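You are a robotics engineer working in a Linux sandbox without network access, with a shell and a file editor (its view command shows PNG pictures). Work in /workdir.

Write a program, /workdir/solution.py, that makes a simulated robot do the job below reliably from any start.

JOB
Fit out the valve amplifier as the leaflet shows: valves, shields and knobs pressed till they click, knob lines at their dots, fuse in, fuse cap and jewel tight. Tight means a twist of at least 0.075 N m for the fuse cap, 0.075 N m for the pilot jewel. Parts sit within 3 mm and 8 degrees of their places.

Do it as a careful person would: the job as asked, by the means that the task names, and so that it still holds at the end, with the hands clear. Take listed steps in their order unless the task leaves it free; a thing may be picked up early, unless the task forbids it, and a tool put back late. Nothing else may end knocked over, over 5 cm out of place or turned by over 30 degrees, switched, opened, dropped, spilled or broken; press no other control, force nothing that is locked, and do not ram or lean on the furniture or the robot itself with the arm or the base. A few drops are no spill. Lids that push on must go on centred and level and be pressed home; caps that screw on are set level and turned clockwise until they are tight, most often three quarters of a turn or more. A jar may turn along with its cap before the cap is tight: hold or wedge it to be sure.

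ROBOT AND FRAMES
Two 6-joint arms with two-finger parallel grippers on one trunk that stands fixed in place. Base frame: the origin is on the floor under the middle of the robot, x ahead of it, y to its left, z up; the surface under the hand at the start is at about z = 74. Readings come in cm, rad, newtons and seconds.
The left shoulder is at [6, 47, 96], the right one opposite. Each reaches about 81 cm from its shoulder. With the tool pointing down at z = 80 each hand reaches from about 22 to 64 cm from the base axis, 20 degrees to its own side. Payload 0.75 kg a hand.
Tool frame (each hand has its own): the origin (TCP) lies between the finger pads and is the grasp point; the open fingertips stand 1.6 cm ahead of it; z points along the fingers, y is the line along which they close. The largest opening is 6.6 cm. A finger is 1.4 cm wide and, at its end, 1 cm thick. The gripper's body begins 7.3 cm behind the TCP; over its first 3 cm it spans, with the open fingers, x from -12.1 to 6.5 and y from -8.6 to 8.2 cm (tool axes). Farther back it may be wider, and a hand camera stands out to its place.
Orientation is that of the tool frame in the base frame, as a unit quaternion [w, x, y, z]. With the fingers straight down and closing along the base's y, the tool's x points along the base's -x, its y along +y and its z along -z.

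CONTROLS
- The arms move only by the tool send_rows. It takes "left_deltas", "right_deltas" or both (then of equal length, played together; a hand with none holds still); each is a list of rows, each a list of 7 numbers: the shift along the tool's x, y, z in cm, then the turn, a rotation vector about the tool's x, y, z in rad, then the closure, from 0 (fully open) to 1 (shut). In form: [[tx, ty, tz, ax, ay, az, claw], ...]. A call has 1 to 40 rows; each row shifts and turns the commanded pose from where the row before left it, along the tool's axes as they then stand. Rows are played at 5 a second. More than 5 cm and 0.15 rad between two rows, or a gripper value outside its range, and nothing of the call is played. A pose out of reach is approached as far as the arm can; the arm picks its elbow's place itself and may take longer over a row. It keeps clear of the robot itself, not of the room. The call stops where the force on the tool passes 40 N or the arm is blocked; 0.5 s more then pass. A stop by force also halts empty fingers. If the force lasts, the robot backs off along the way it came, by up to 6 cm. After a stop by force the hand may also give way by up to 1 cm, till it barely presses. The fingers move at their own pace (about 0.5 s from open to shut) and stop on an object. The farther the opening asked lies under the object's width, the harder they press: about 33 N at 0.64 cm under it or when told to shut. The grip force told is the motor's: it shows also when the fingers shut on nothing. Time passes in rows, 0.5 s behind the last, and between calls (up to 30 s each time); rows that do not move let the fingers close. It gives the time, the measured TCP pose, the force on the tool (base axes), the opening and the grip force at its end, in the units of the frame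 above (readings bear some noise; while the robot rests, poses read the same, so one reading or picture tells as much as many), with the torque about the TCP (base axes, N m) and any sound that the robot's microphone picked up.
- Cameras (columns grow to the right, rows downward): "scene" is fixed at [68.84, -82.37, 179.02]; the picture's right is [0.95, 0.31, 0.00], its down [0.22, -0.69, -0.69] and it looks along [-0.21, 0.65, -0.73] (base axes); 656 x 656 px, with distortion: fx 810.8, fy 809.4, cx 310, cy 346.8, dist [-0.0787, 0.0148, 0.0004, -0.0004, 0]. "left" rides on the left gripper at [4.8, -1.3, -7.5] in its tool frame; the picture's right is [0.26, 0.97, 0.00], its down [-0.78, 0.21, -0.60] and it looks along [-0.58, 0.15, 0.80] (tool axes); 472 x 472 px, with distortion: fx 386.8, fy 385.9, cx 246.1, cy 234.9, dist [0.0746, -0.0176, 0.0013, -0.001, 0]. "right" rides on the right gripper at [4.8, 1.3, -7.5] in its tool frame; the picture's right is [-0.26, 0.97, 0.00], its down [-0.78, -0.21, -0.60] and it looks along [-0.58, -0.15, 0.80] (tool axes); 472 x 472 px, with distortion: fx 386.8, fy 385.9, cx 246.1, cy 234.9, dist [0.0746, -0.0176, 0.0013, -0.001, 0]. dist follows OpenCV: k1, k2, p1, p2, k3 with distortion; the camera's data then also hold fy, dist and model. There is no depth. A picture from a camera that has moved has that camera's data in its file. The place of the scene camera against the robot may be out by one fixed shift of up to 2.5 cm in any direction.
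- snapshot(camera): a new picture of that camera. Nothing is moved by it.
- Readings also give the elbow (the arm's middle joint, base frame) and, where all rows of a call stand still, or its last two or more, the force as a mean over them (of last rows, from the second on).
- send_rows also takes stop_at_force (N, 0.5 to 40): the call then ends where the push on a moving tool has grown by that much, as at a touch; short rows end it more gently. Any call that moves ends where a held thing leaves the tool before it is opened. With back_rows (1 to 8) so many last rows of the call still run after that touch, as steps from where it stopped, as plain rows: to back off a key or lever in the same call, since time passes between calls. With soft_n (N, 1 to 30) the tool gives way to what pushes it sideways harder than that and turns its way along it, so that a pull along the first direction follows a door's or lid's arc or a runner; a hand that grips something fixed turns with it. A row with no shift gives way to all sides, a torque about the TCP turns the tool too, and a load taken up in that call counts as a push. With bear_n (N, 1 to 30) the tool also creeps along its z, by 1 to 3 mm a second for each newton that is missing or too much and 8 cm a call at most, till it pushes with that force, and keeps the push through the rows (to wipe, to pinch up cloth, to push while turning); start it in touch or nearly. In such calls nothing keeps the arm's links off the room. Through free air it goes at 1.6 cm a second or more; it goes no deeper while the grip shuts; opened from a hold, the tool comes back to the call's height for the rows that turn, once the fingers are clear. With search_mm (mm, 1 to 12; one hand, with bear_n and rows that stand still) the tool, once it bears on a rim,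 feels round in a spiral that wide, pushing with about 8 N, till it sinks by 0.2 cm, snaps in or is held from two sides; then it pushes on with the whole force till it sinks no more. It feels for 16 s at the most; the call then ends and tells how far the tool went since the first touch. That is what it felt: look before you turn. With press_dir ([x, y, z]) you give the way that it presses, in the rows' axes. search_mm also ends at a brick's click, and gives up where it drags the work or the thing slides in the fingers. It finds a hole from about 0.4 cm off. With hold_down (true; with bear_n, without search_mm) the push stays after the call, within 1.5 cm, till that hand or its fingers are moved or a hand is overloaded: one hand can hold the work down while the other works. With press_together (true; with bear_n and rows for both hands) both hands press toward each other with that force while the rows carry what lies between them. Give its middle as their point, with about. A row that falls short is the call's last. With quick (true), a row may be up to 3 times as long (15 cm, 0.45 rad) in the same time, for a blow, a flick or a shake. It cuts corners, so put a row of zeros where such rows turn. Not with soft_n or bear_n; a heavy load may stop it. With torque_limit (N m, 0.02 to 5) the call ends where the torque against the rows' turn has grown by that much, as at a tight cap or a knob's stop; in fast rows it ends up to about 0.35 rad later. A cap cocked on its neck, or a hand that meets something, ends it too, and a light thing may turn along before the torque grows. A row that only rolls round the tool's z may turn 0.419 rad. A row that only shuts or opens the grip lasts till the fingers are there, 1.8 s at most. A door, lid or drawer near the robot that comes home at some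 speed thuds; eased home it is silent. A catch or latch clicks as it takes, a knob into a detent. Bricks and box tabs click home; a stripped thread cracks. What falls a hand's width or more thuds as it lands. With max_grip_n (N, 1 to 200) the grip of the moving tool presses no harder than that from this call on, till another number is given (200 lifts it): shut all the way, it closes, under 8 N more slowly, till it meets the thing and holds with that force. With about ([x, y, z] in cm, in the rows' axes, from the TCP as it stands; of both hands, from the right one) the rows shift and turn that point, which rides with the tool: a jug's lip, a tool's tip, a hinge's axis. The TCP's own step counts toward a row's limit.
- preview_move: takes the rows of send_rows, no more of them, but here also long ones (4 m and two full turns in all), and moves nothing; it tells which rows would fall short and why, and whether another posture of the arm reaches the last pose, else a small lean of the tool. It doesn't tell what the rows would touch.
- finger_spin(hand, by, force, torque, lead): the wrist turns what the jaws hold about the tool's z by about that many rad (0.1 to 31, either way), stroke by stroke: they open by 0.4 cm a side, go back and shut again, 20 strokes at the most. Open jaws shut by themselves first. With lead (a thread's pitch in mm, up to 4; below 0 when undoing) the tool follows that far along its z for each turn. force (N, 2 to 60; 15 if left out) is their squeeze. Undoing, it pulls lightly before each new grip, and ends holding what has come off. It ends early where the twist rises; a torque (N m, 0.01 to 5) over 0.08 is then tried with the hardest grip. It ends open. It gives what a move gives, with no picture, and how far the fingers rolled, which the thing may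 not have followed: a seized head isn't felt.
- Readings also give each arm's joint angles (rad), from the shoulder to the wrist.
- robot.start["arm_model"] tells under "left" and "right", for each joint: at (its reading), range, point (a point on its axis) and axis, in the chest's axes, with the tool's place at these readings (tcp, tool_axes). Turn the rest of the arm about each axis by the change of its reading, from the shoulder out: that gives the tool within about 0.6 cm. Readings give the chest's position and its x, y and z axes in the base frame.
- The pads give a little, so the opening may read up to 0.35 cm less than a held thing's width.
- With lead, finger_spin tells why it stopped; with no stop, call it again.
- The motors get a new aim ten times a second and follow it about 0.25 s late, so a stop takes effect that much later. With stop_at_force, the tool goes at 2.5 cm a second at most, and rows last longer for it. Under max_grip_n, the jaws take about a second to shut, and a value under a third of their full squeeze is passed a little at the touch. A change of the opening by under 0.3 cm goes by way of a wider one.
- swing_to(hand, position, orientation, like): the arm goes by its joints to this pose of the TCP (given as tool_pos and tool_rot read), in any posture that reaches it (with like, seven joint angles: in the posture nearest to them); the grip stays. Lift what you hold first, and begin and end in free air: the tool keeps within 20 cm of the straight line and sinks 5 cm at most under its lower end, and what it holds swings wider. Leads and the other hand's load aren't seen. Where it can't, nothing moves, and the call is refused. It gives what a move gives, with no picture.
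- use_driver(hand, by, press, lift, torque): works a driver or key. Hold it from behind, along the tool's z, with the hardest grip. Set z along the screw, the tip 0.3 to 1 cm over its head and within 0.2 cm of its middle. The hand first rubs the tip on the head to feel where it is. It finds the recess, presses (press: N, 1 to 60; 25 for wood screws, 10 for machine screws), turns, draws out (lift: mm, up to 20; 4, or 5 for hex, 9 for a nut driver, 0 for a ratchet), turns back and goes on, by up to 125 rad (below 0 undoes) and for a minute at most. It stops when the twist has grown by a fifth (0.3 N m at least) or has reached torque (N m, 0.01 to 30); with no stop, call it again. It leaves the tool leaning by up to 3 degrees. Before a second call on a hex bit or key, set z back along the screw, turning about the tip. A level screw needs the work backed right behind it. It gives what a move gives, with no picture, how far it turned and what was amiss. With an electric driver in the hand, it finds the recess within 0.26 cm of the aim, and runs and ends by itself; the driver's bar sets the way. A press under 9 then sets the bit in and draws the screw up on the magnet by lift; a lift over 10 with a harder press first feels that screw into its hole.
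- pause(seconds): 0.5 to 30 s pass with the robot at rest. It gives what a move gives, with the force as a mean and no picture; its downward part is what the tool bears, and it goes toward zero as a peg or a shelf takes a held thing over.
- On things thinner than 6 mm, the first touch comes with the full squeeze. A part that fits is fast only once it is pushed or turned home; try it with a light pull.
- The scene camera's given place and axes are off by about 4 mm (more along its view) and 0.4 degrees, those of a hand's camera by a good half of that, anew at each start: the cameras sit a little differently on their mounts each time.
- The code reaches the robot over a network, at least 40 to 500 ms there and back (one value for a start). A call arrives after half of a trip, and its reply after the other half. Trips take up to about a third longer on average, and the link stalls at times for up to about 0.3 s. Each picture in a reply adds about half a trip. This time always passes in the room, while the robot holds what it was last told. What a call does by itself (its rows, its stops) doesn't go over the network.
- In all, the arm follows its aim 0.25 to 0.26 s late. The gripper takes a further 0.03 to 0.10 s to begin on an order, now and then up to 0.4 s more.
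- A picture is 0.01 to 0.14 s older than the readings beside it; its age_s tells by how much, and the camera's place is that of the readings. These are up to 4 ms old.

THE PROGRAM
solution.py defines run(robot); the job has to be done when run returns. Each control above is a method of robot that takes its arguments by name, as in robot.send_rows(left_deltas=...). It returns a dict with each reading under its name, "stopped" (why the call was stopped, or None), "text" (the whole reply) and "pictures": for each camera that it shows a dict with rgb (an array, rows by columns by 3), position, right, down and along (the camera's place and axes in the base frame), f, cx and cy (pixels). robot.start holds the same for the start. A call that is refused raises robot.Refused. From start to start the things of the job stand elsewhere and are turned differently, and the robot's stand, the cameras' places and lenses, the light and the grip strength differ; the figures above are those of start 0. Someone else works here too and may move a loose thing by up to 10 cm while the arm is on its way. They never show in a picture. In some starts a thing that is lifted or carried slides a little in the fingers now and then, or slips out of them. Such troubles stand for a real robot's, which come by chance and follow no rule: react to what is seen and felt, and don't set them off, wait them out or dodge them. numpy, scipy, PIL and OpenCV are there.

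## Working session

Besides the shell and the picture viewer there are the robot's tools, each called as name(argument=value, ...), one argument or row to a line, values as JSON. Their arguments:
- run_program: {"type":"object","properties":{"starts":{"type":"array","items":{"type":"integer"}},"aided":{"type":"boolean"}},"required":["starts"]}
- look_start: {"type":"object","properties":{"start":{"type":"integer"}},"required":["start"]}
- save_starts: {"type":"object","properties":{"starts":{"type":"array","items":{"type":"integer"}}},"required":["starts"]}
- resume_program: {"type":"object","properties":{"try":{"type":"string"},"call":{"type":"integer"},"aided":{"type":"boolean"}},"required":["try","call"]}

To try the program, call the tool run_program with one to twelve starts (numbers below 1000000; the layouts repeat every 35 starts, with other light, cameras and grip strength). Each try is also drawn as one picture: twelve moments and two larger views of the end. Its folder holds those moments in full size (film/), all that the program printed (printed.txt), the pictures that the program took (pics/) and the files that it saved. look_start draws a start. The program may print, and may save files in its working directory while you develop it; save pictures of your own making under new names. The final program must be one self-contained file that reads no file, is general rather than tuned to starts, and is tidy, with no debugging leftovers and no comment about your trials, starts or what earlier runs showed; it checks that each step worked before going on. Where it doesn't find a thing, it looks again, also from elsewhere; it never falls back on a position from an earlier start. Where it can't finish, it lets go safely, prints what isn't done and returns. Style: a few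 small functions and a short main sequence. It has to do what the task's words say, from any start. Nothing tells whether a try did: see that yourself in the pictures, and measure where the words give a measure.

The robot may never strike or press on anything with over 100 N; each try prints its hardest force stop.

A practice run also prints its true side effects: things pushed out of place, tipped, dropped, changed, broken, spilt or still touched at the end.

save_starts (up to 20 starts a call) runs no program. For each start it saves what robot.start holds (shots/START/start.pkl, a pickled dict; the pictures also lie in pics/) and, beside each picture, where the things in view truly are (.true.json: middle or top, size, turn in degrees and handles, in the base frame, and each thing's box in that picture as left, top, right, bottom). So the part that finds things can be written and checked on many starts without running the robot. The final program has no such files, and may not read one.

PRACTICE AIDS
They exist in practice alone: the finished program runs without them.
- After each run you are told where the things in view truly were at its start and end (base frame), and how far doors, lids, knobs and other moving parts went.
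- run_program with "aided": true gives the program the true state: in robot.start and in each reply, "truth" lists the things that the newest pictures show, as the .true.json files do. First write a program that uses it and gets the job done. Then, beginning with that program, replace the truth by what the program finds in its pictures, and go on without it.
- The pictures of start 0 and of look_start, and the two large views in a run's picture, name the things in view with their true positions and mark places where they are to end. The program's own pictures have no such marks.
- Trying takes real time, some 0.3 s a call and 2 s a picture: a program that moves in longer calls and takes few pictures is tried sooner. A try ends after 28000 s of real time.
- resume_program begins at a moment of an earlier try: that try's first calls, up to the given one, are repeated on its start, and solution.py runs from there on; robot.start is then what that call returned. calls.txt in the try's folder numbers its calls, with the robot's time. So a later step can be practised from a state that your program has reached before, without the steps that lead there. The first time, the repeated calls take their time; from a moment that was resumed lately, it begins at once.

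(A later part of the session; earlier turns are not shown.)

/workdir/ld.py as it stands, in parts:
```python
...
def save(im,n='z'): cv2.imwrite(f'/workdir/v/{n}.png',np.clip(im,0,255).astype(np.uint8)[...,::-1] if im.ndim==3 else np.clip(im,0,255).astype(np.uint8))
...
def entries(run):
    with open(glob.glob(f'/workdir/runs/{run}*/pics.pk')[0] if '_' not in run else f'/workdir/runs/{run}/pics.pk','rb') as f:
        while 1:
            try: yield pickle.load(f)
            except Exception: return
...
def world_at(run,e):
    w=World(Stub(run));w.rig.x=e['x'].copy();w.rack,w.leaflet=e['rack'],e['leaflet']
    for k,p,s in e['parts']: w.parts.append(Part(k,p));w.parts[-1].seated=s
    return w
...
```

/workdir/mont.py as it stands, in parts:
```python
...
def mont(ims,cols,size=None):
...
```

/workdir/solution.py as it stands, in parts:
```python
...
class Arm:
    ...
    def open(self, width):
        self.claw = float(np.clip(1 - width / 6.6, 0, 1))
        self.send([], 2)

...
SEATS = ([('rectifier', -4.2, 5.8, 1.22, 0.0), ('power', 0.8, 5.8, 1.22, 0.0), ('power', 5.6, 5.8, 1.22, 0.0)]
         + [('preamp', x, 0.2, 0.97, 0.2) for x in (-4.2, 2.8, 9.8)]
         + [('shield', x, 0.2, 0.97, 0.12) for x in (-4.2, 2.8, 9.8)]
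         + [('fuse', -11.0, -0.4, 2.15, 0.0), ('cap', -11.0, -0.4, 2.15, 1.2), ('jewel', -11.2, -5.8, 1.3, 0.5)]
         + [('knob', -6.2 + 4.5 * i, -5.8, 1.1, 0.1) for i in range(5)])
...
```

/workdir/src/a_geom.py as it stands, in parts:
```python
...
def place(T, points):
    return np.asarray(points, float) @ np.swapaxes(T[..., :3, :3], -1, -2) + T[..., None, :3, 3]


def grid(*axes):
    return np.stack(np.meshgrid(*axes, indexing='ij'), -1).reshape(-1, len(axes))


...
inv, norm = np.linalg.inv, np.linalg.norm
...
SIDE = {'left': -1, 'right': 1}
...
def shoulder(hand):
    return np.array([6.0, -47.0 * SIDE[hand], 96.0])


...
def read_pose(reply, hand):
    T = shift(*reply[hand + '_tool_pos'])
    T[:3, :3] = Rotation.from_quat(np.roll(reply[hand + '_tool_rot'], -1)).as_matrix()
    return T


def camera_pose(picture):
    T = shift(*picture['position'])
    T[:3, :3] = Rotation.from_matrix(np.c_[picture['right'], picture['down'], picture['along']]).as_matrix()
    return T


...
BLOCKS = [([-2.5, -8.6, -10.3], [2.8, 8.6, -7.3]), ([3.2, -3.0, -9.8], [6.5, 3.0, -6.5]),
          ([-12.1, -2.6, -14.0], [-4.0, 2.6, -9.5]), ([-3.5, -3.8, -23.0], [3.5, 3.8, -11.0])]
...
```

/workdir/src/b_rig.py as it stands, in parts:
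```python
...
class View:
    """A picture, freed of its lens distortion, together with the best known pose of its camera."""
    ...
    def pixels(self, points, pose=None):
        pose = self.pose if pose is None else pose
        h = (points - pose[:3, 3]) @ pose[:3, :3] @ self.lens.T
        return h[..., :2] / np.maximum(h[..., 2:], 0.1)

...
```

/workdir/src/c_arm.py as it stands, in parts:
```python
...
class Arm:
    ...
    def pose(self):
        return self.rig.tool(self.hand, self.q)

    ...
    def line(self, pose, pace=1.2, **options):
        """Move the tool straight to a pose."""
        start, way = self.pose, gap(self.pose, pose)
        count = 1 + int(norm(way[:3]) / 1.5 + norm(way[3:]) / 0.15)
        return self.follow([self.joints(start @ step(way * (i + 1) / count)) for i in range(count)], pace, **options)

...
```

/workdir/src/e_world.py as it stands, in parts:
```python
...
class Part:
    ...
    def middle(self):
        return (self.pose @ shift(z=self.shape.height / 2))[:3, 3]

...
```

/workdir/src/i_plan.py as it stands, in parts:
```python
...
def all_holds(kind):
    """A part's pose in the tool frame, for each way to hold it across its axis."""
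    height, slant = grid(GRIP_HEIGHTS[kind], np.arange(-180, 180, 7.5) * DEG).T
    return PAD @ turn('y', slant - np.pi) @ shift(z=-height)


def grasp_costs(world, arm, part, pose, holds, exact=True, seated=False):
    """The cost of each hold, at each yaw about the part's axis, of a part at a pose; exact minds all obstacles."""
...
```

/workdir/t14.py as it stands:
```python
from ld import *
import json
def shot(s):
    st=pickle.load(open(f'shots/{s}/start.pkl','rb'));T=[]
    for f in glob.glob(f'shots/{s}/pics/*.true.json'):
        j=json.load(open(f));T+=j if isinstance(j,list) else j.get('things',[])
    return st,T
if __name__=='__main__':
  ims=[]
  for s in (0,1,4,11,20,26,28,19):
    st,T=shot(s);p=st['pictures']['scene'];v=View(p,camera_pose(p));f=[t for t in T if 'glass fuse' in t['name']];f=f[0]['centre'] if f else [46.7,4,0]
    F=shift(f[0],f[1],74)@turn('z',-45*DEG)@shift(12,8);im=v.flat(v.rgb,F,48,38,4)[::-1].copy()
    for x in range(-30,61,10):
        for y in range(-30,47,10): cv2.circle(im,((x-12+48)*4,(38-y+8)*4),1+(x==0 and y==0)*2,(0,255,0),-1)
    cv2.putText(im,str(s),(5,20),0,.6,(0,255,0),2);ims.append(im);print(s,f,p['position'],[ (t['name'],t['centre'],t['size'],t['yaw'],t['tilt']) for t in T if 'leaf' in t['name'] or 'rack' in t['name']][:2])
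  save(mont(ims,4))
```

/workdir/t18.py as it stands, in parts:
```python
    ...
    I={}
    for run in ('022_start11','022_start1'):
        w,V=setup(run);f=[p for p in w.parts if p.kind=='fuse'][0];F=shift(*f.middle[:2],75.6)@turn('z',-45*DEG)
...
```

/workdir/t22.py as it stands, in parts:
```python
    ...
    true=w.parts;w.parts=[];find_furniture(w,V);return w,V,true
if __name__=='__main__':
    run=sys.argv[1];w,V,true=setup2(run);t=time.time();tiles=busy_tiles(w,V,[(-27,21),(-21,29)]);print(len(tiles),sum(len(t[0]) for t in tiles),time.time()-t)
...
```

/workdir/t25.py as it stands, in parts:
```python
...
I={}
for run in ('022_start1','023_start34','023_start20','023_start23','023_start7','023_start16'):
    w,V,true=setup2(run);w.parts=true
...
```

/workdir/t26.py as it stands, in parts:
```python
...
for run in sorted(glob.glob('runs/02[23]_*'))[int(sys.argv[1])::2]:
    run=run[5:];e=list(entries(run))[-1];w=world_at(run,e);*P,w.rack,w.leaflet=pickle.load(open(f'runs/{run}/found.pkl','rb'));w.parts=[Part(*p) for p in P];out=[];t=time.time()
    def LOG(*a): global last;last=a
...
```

```bash
cd /workdir && cat > t27.py <<'E'
from t22 import *
def load(run):
    e=list(entries(run))[-1];w=world_at(run,e);*P,w.rack,w.leaflet=pickle.load(open(f'runs/{run}/found.pkl','rb'));w.parts=[Part(*p) for p in P];return w
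def table(w,p,pose,seated=False):
    H=all_holds(p.kind)
    for a in w.arms.values():
        for ex in (0,1):
            c=grasp_costs(w,a,p,pose,H,ex,seated).min(-1).reshape(-1,48)
            print('  ',a.hand[0],ex,' | '.join(' '.join('%d'%(-180+7.5*i) for i in np.flatnonzero(r<np.inf)) if ex else '%d'%(r<np.inf).sum() for r in c),'min %.1f'%c.min(),end='')
        print()
if __name__=='__main__':
  for run,xy in (('023_start14',(6.5,21.4)),('023_start20',(12.7,10.4)),('023_start20',(1.9,21.4)),('023_start4',(15.3,7.5)),('022_start11',(9.6,25.9)),('023_start16',(10,21.9)),('023_start23',(-9.8,21.2)),('023_start7',(9.3,21.4)),('023_start14',(12.3,-13.1)),('023_start27',(1.4,-20))):
    w=load(run);p=min(w.parts,key=lambda p:norm(place(inv(w.rack),p.middle[None])[0,:2]-xy))
    order=[s.kind for s in SEATS];w.parts=[q for q in w.parts if order.index(q.kind)>=order.index(p.kind)]
    print(run,p.kind,p.middle,p.pose[:3,2],[round(norm((p.middle-shoulder(h))[:2])) for h in SIDE]);table(w,p,p.pose)
    seat=[s for s in SEATS if s.kind==p.kind][0];print('  seat');table(w,p,w.seat(seat),True)
E
python t27.py
```

```text
023_start14 rectifier [61.92  8.56 75.33] [0.7  0.71 0.  ] [68, 79]
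   l 0 0 | 0 | 0 min inf   l 1  |  |  min inf
   r 0 0 | 0 | 0 min inf   r 1  |  |  min inf
  seat
   l 0 0 | 0 | 0 min inf   l 1  |  |  min inf
   r 0 19 | 19 | 20 min 0.5   r 1 -52 -45 -37 -30 -22 -15 15 22 30 37 45 52 60 67 | -52 -45 -37 -30 -22 -15 15 22 30 37 45 52 60 67 75 | -67 -60 -52 -45 -37 -30 -22 -15 15 22 30 37 45 52 60 67 75 82 min 0.8
023_start20 rectifier [64.88 -2.28 78.61] [0. 0. 1.] [77, 74]
   l 0 0 | 0 | 0 min inf   l 1  |  |  min inf
   r 0 0 | 1 | 3 min 1.4   r 1  |  |  min inf
  seat
   l 0 0 | 0 | 0 min inf   l 1  |  |  min inf
   r 0 19 | 19 | 20 min 0.5   r 1 -52 -45 -37 -30 -22 -15 15 22 30 37 45 52 60 67 | -52 -45 -37 -30 -22 -15 15 22 30 37 45 52 60 67 75 | -67 -60 -52 -45 -37 -30 -22 -15 15 22 30 37 45 52 60 67 75 82 min 0.8
023_start20 power [64.85 13.1  75.42] [0.72 0.69 0.  ] [68, 84]
   l 0 0 | 0 | 0 min inf   l 1  |  |  min inf
   r 0 0 | 0 | 0 min inf   r 1  |  |  min inf
  seat
   l 0 0 | 0 | 0 min inf   l 1  |  |  min inf
   r 0 18 | 19 | 18 min 0.7   r 1 -52 -45 -37 -30 -22 -15 15 22 30 37 45 52 60 67 | -52 -45 -37 -30 -22 -15 15 22 30 37 45 52 60 67 75 | -52 -45 -37 -30 -22 -15 22 30 37 45 52 60 67 75 min 0.7
023_start4 shield [64.09 -0.22 77.15] [0. 0. 1.] [75, 75]
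   l 0 0 | 0 | 0 min inf   l 1  |  |  min inf
   r 0 0 | 0 | 0 min inf   r 1  |  |  min inf
  seat
   l 0 0 | 0 | 0 min inf   l 1  |  |  min inf
   r 0 18 | 18 | 19 min 0.6   r 1 -60 -52 -45 -37 -30 -22 -15 15 22 30 37 45 52 60 | -60 -52 -45 -37 -30 -22 -15 15 22 30 37 45 52 60 | -67 -60 -52 -45 -37 -30 -22 -15 15 22 30 37 45 52 60 67 min 0.6
022_start11 power [72.91 24.07 78.04] [0. 0. 1.] [71, 98]
   l 0 4 | 8 | 8 min 0.7   l 1  |  |  min inf
   r 0 0 | 0 | 0 min inf   r 1  |  |  min inf
  seat
   l 0 0 | 0 | 0 min inf   l 1  |  |  min inf
   r 0 1 | 4 | 4 min 3.3   r 1 60 | 60 67 | 60 67 min 3.3
023_start16 rectifier [67.71 17.01 75.69] [0.96 0.28 0.  ] [69, 89]
   l 0 3 | 0 | 0 min 1.4   l 1  |  |  min inf
   r 0 0 | 0 | 0 min inf   r 1  |  |  min inf
  seat
   l 0 0 | 0 | 2 min 4.4   l 1  |  | -67 min 4.4
   r 0 16 | 15 | 16 min 0.9   r 1 -52 -45 -37 -30 30 37 45 52 60 67 | -52 -45 -37 -30 30 37 45 52 60 67 75 | -60 -52 -45 -37 -30 30 37 45 52 60 67 75 min 1.2
023_start23 power [49.81 34.78 75.62] [0.54 0.84 0.  ] [45, 93]
   l 0 26 | 26 | 26 min 0.1   l 1 -112 -105 127 | -112 -105 127 | -120 127 135 min 0.3
   r 0 0 | 0 | 0 min inf   r 1  |  |  min inf
  seat
   l 0 0 | 0 | 0 min inf   l 1  |  |  min inf
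   r 0 12 | 13 | 12 min 1.2   r 1 -52 -45 -37 -30 37 45 52 60 67 | -52 -45 -37 -30 37 45 52 60 67 75 | -52 -45 -37 37 45 52 60 67 75 min 1.2
023_start7 rectifier [70.29 14.54 75.47] [0.79 0.61 0.  ] [72, 89]
   l 0 0 | 0 | 0 min inf   l 1  |  |  min inf
   r 0 0 | 0 | 0 min inf   r 1  |  |  min inf
  seat
   l 0 0 | 0 | 0 min inf   l 1  |  |  min inf
   r 0 19 | 18 | 19 min 0.7   r 1 -52 -45 -37 -30 -22 -15 22 30 37 45 52 60 67 | -52 -45 -37 -30 -22 -15 22 30 37 45 52 60 67 75 | -67 -60 -52 -45 -37 -30 -22 -15 22 30 37 45 52 60 67 75 82 min 0.9
023_start14 knob [ 41.36 -19.68  74.9 ] [ 0.  0. -1.] [75, 45]
   l 0 0 min inf   l 1  min inf
   r 0 0 min inf   r 1  min inf
  seat
   l 0 0 min inf   l 1  min inf
   r 0 15 min 0.1   r 1 -37 -30 -22 -15 -7 0 7 15 22 30 37 45 52 min 0.4
023_start27 knob [ 32.12 -13.16  74.91] [ 0.  0. -1.] [66, 43]
   l 0 0 min inf   l 1  min inf
   r 0 0 min inf   r 1  min inf
  seat
   l 0 0 min inf   l 1  min inf
   r 0 15 min 0.1   r 1 -37 -30 -22 -15 -7 0 7 15 22 30 37 45 52 min 0.4
```

```bash
cd /workdir && cat > t28.py <<'E'
from t14 import *
ims=[]
for s,h in ((16,'right'),(2,'right'),(3,'right'),(27,'right'),(33,'right'),(10,'right')):
    st,T=shot(s);p=st['pictures']['scene'];v=View(p,camera_pose(p));P=read_pose(st,h);c=place(P,[[0,0,-7]])[0];uv=v.pixels(c[None])[0];r=15*v.lens[0,0]/norm(v.pose[:3,3]-c);k=250/r
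    im=cv2.warpAffine(v.rgb,np.array([[k,0,250-k*uv[0]],[0,k,250-k*uv[1]]]),(500,500),flags=cv2.INTER_CUBIC);im=np.uint8(255*(im/255.)**.55)
    for a,b in BLOCKS:
        C=grid(*zip(a,b));U=((v.pixels(place(P,C))-uv)*k+250).astype(int)
        for i in range(8):
            for j in (1,2,4):
                if i&j==0: cv2.line(im,tuple(map(int,U[i])),tuple(map(int,U[i|j])),(0,255,0),1)
    ims.append(im)
save(mont(ims,3))
E
python t28.py
```

```text
(no output)
```

View /workdir/v/z.png

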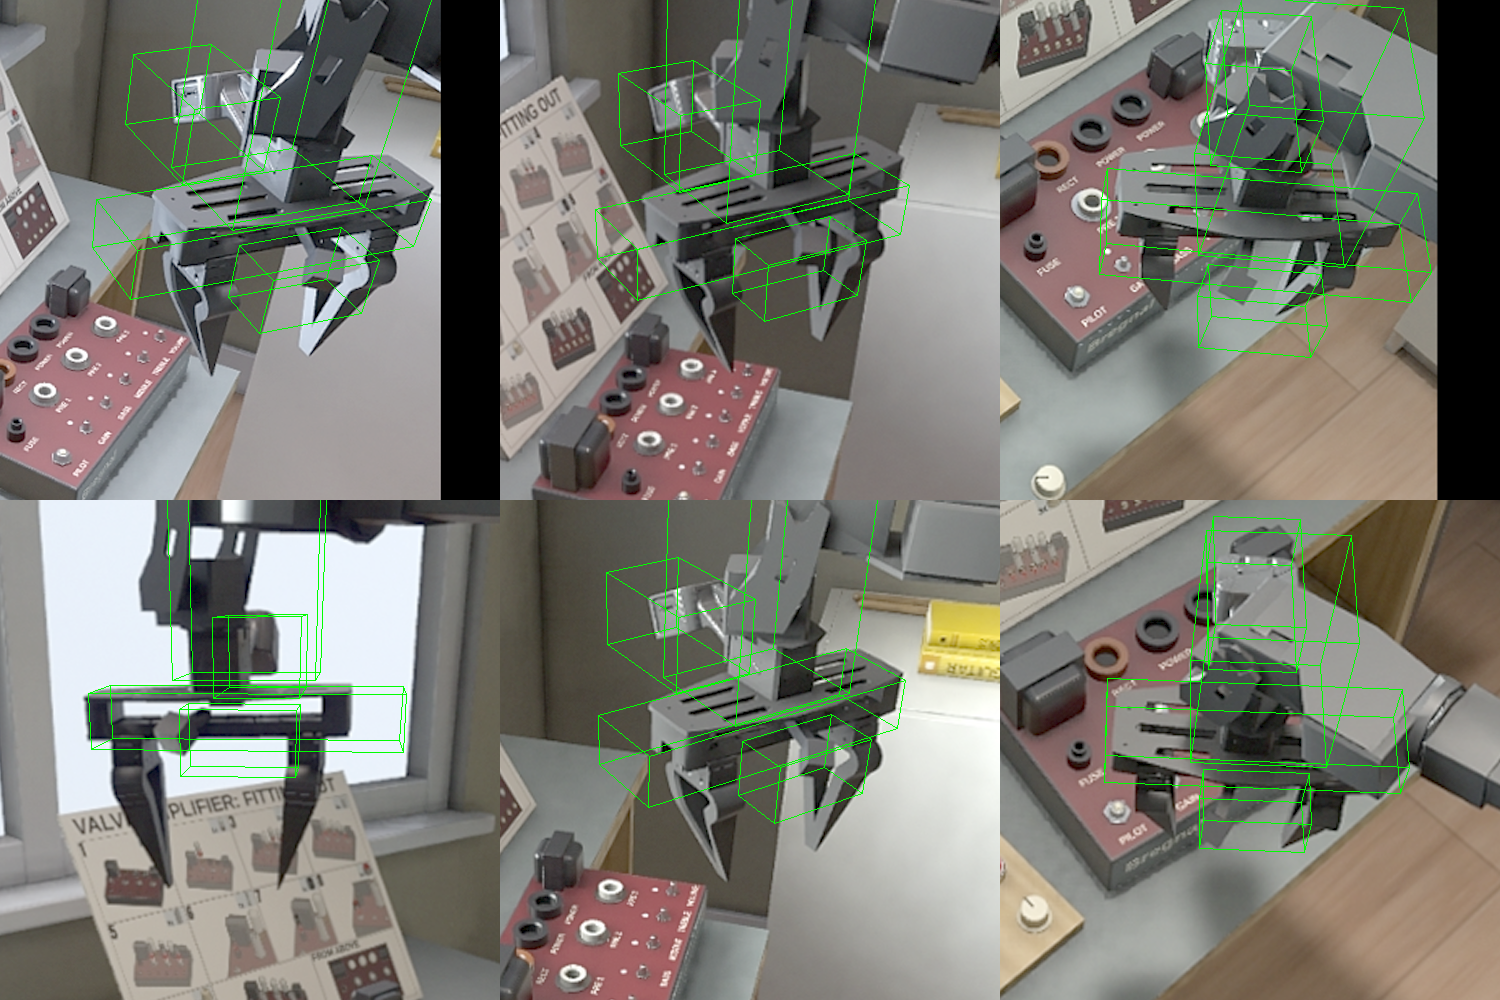

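```bash
cd /workdir && wc -l src/*.py && cat src/a_geom.py && cat src/c_arm.py
```

```text
  131 src/a_geom.py
  219 src/b_rig.py
   95 src/c_arm.py
   77 src/d_shape.py
   93 src/e_world.py
  106 src/f_move.py
   59 src/g_see.py
  182 src/h_find.py
   97 src/i_plan.py
 1059 total
"""Fit out the valve amplifier. Lengths are in cm, angles in rad, poses are 4 x 4 matrices."""
from collections import Counter, namedtuple
from copy import copy
from functools import cached_property

import cv2
import numpy as np
from scipy.ndimage import gaussian_filter1d, map_coordinates, maximum_filter, maximum_filter1d
from scipy.sparse.csgraph import dijkstra
from scipy.spatial.transform import Rotation

DEG = np.pi / 180
UP = np.array([0.0, 0.0, 1.0])


# ---------------------------------------------------------------- geometry

def shift(x=0.0, y=0.0, z=0.0):
    T = np.tile(np.eye(4), np.broadcast(x, y, z).shape + (1, 1))
    T[..., 0, 3], T[..., 1, 3], T[..., 2, 3] = x, y, z
    return T


def turn(axis, angle):
    i, j = {'x': (1, 2), 'y': (2, 0), 'z': (0, 1)}[axis]
    T = np.tile(np.eye(4), np.shape(angle) + (1, 1))
    T[..., i, i] = T[..., j, j] = np.cos(angle)
    T[..., j, i], T[..., i, j] = np.sin(angle), -np.sin(angle)
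    return T


def step(v):
    """The pose that shifts by v[:3] and turns by the rotation vector v[3:]."""
    T = shift(*v[:3])
    T[:3, :3] = cv2.Rodrigues(np.array(v[3:], float))[0]
    return T


def gap(A, B):
    """The step, in A's axes, that leads from A to B."""
    D = inv(A) @ B
    return np.r_[D[:3, 3], Rotation.from_matrix(D[:3, :3]).as_rotvec()]


def place(T, points):
    return np.asarray(points, float) @ np.swapaxes(T[..., :3, :3], -1, -2) + T[..., None, :3, 3]


def grid(*axes):
    return np.stack(np.meshgrid(*axes, indexing='ij'), -1).reshape(-1, len(axes))


def unit(v):
    return v / norm(v)


def wrap(angle):
    return (angle + np.pi) % (2 * np.pi) - np.pi


inv, norm = np.linalg.inv, np.linalg.norm


# ---------------------------------------------------------------- kinematics

SIDE = {'left': -1, 'right': 1}
UPPER_ARM, FOREARM, HAND, ELBOW_SET = 30.587, 30.0, 19.975, 0.196
JOINT_MIN = np.array([-3.05, -1.815, 0.035, -3.05, -1.83, -3.05])
JOINT_MAX = np.array([3.05, 1.222, 3.107, 3.05, 2.2, 3.05])


def shoulder(hand):
    return np.array([6.0, -47.0 * SIDE[hand], 96.0])


def forward(hand, q):
    s, q = SIDE[hand], np.moveaxis(q, -1, 0)
    return (shift(*shoulder(hand)) @ turn('z', s * q[0]) @ turn('y', q[1] + ELBOW_SET) @ shift(z=UPPER_ARM)
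            @ turn('y', q[2] - ELBOW_SET) @ shift(z=FOREARM) @ turn('z', s * q[3]) @ turn('y', q[4])
            @ turn('z', s * q[5]) @ shift(z=HAND))


def inverse(hand, T):
    """Joint angles for tool poses; an arm that falls short comes out stretched straight."""
    s, wrist = SIDE[hand], T[..., :3, 3] - HAND * T[..., :3, 2] - shoulder(hand)
    far, waist = norm(wrist, axis=-1), np.arctan2(wrist[..., 1], wrist[..., 0])
    bend = np.arccos(np.clip((far ** 2 - UPPER_ARM ** 2 - FOREARM ** 2) / (2 * UPPER_ARM * FOREARM), -1, 1))
    lean = np.arccos(wrist[..., 2] / far) - np.arctan2(FOREARM * np.sin(bend), UPPER_ARM + FOREARM * np.cos(bend))
    M = turn('y', -lean - bend) @ turn('z', -waist) @ T
    return np.stack([s * waist, lean - ELBOW_SET, bend + ELBOW_SET, s * np.arctan2(M[..., 1, 2], M[..., 0, 2]),
                     np.arccos(np.clip(M[..., 2, 2], -1, 1)), s * np.arctan2(M[..., 2, 1], -M[..., 2, 0])], -1)


def read_pose(reply, hand):
    T = shift(*reply[hand + '_tool_pos'])
    T[:3, :3] = Rotation.from_quat(np.roll(reply[hand + '_tool_rot'], -1)).as_matrix()
    return T


def camera_pose(picture):
    T = shift(*picture['position'])
    T[:3, :3] = Rotation.from_matrix(np.c_[picture['right'], picture['down'], picture['along']]).as_matrix()
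    return T


# ---------------------------------------------------------------- the gripper's body

PAD = shift(0.37, 0, 1.0)
FINGER = np.array([[-7.5, -2.5, 3.0, 0.6, 2.7], [-5.0, -2.4, 2.9, 0.6, 2.7], [-3.0, -1.7, 2.3, 0.35, 2.4],
                   [0.0, -0.8, 1.4, 0.0, 0.9], [1.68, -0.1, 0.93, 0.0, 0.15]])  # z, x from, x to, y from, y to
BLOCKS = [([-2.5, -8.6, -10.3], [2.8, 8.6, -7.3]), ([3.2, -3.0, -9.8], [6.5, 3.0, -6.5]),
          ([-12.1, -2.6, -14.0], [-4.0, 2.6, -9.5]), ([-3.5, -3.8, -23.0], [3.5, 3.8, -11.0])]
BODY = np.concatenate([grid(*(np.linspace(a, b, 2 + int((b - a) / 2.2)) for a, b in zip(*block))) for block in BLOCKS])


def finger_section(z):
    return [np.interp(z, FINGER[:, 0], FINGER[:, i]) for i in range(1, 5)]


def hand_points(opening):
    """Points that outline the gripper, and the room that each of them needs."""
    z, across, out, side = grid([1.68, 1.0, 0.2, -0.8, -2, -3.2, -4.5, -6], [0, 0.5, 1], [0, 1], [-1, 1]).T
    x0, x1, y0, y1 = finger_section(z)
    points = np.r_[np.c_[x0 + across * (x1 - x0), side * (opening / 2 + y0 + out * (y1 - y0)), z], BODY]
    return points, np.interp(points[:, 2], [-8, -3, 1.68], [0.9, 0.35, 0.1])


def in_fingers(points, opening, margin):
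    x, y, z = np.moveaxis(points, -1, 0)
    (x0, x1, y0, y1), y = finger_section(z), abs(y) - opening / 2
    return (z < 1.68 + margin) & (x > x0 - margin) & (x < x1 + margin) & (y > y0 - margin / 3) & (y < y1 + margin)


# ---------------------------------------------------------------- arms

class Arm:
    """One arm, steered by its joints, with the lag that friction causes in each of them made up for."""
    LAG = np.array([[-4, -32, -12, -7, -11, -6], [4, 8, 8, 7, 3, 6]]) / 1000  # falling and rising joint angle
    LAG_PLAY = np.array([5, 22, 14, 6, 9, 5]) / 1000
    STIFFNESS = np.array([43, 265, 227, 10, 37, 10.4])  # N m a rad

    def __init__(self, robot, rig, hand):
        self.robot, self.rig, self.hand = robot, rig, hand
        self.claw, self.lag, self.heard, self.part, self.hold = 0.0, self.LAG.copy(), '', None, None
        self.note(robot.start)
        self.aim = self.q

    def note(self, reply):
        self.reply, self.q = reply, inverse(self.hand, read_pose(reply, self.hand))
        self.opening = reply[self.hand + '_opening']
        self.heard += str(reply.get('heard', ''))

    @property
    def pose(self):
        return self.rig.tool(self.hand, self.q)

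    def joints(self, pose):
        return inverse(self.hand, pose) - self.rig.offsets(self.hand)[:6]

    def send(self, aims, rest=1, **options):
        """Play joint aims, one a row; False if the robot stopped short."""
        poses = forward(self.hand, np.array([self.aim] + list(aims)))
        rows = [[*map(float, gap(a, b)), self.claw] for a, b in zip(poses, poses[1:])]
        rows += [[0.0] * 6 + [self.claw]] * rest
        for i in range(0, len(rows), 40):
            self.note(self.robot.send_rows(**{self.hand + '_deltas': rows[i:i + 40]}, **options))
            if self.reply['stopped']:
                self.aim = self.q
                return False
        self.aim = aims[-1] if len(aims) else self.aim
        return True

    def rows(self, start, goal, pace):
        poses = forward(self.hand, np.linspace(start, goal, 5))
        size = np.array([gap(a, b) for a, b in zip(poses, poses[1:])]) * 4
        count = 1 + int(max(norm(size[:, :3], axis=1).max() / pace, norm(size[:, 3:], axis=1).max() / 0.13))
        return list(np.linspace(start, goal, count + 1)[1:])

    def follow(self, path, pace=3.0, learn=True, **options):
        """Go through joint postures at pace cm a row; the slack of a joint that reverses is taken up first."""
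        aims, at, aim = [], self.q, self.aim
        for q in path:
            moving, way = abs(q - at) > 6e-4, (q > at).astype(int)
            lag = np.where(moving, self.lag[way, range(6)], aim - at)
            if abs(at + lag - aim).max() > 0.012:
                aims += self.rows(aim, aim + 0.85 * (at + lag - aim), 3.0)
            aims += self.rows(aims[-1] if aims else aim, q + lag, pace)
            at, aim = q, q + lag
        before, done = self.q, self.send(aims, **options)
        if done and learn:
            for j in np.flatnonzero(moving & ((self.q - before) * (2 * way - 1) > 0.002)):
                usual, play = self.LAG[way[j], j], self.LAG_PLAY[j]
                self.lag[way[j], j] += 0.6 * (np.clip(self.aim[j] - self.q[j], usual - play, usual + play)
                                              - self.lag[way[j], j])
        return done

    def line(self, pose, pace=1.2, **options):
        """Move the tool straight to a pose."""
        start, way = self.pose, gap(self.pose, pose)
        count = 1 + int(norm(way[:3]) / 1.5 + norm(way[3:]) / 0.15)
        return self.follow([self.joints(start @ step(way * (i + 1) / count)) for i in range(count)], pace, **options)

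    def settle(self, pose, tolerance=0.1, tries=4, **options):
        for _ in range(tries):
            if not self.line(pose, **options):
                return False
            if norm(gap(self.pose @ PAD, pose @ PAD)[:3]) < tolerance:
                break
        return True

    def grip(self, width=0.0, **options):
        self.claw = float(np.clip(1 - width / 6.6, 0, 1))
        self.send([], 2, **options)

    def push(self, q, force):
        """What to add to a joint aim so that the fingertips push down with a force."""
        heights = (forward(self.hand, q + np.r_[np.zeros((1, 6)), np.eye(6) * 1e-5]) @ PAD)[:, 2, 3]
        return (heights[0] - heights[1:]) / 1e-3 * force / self.STIFFNESS

    def look(self, reaches=(0.4,)):
        picture = self.robot.snapshot(camera=self.hand)['pictures'][self.hand]
        view = self.rig.view(self.hand, picture, self.opening)
        if reaches:
            self.rig.learn(view, reaches)
        note_picture(self, picture, view)  #DBG
        return view
```

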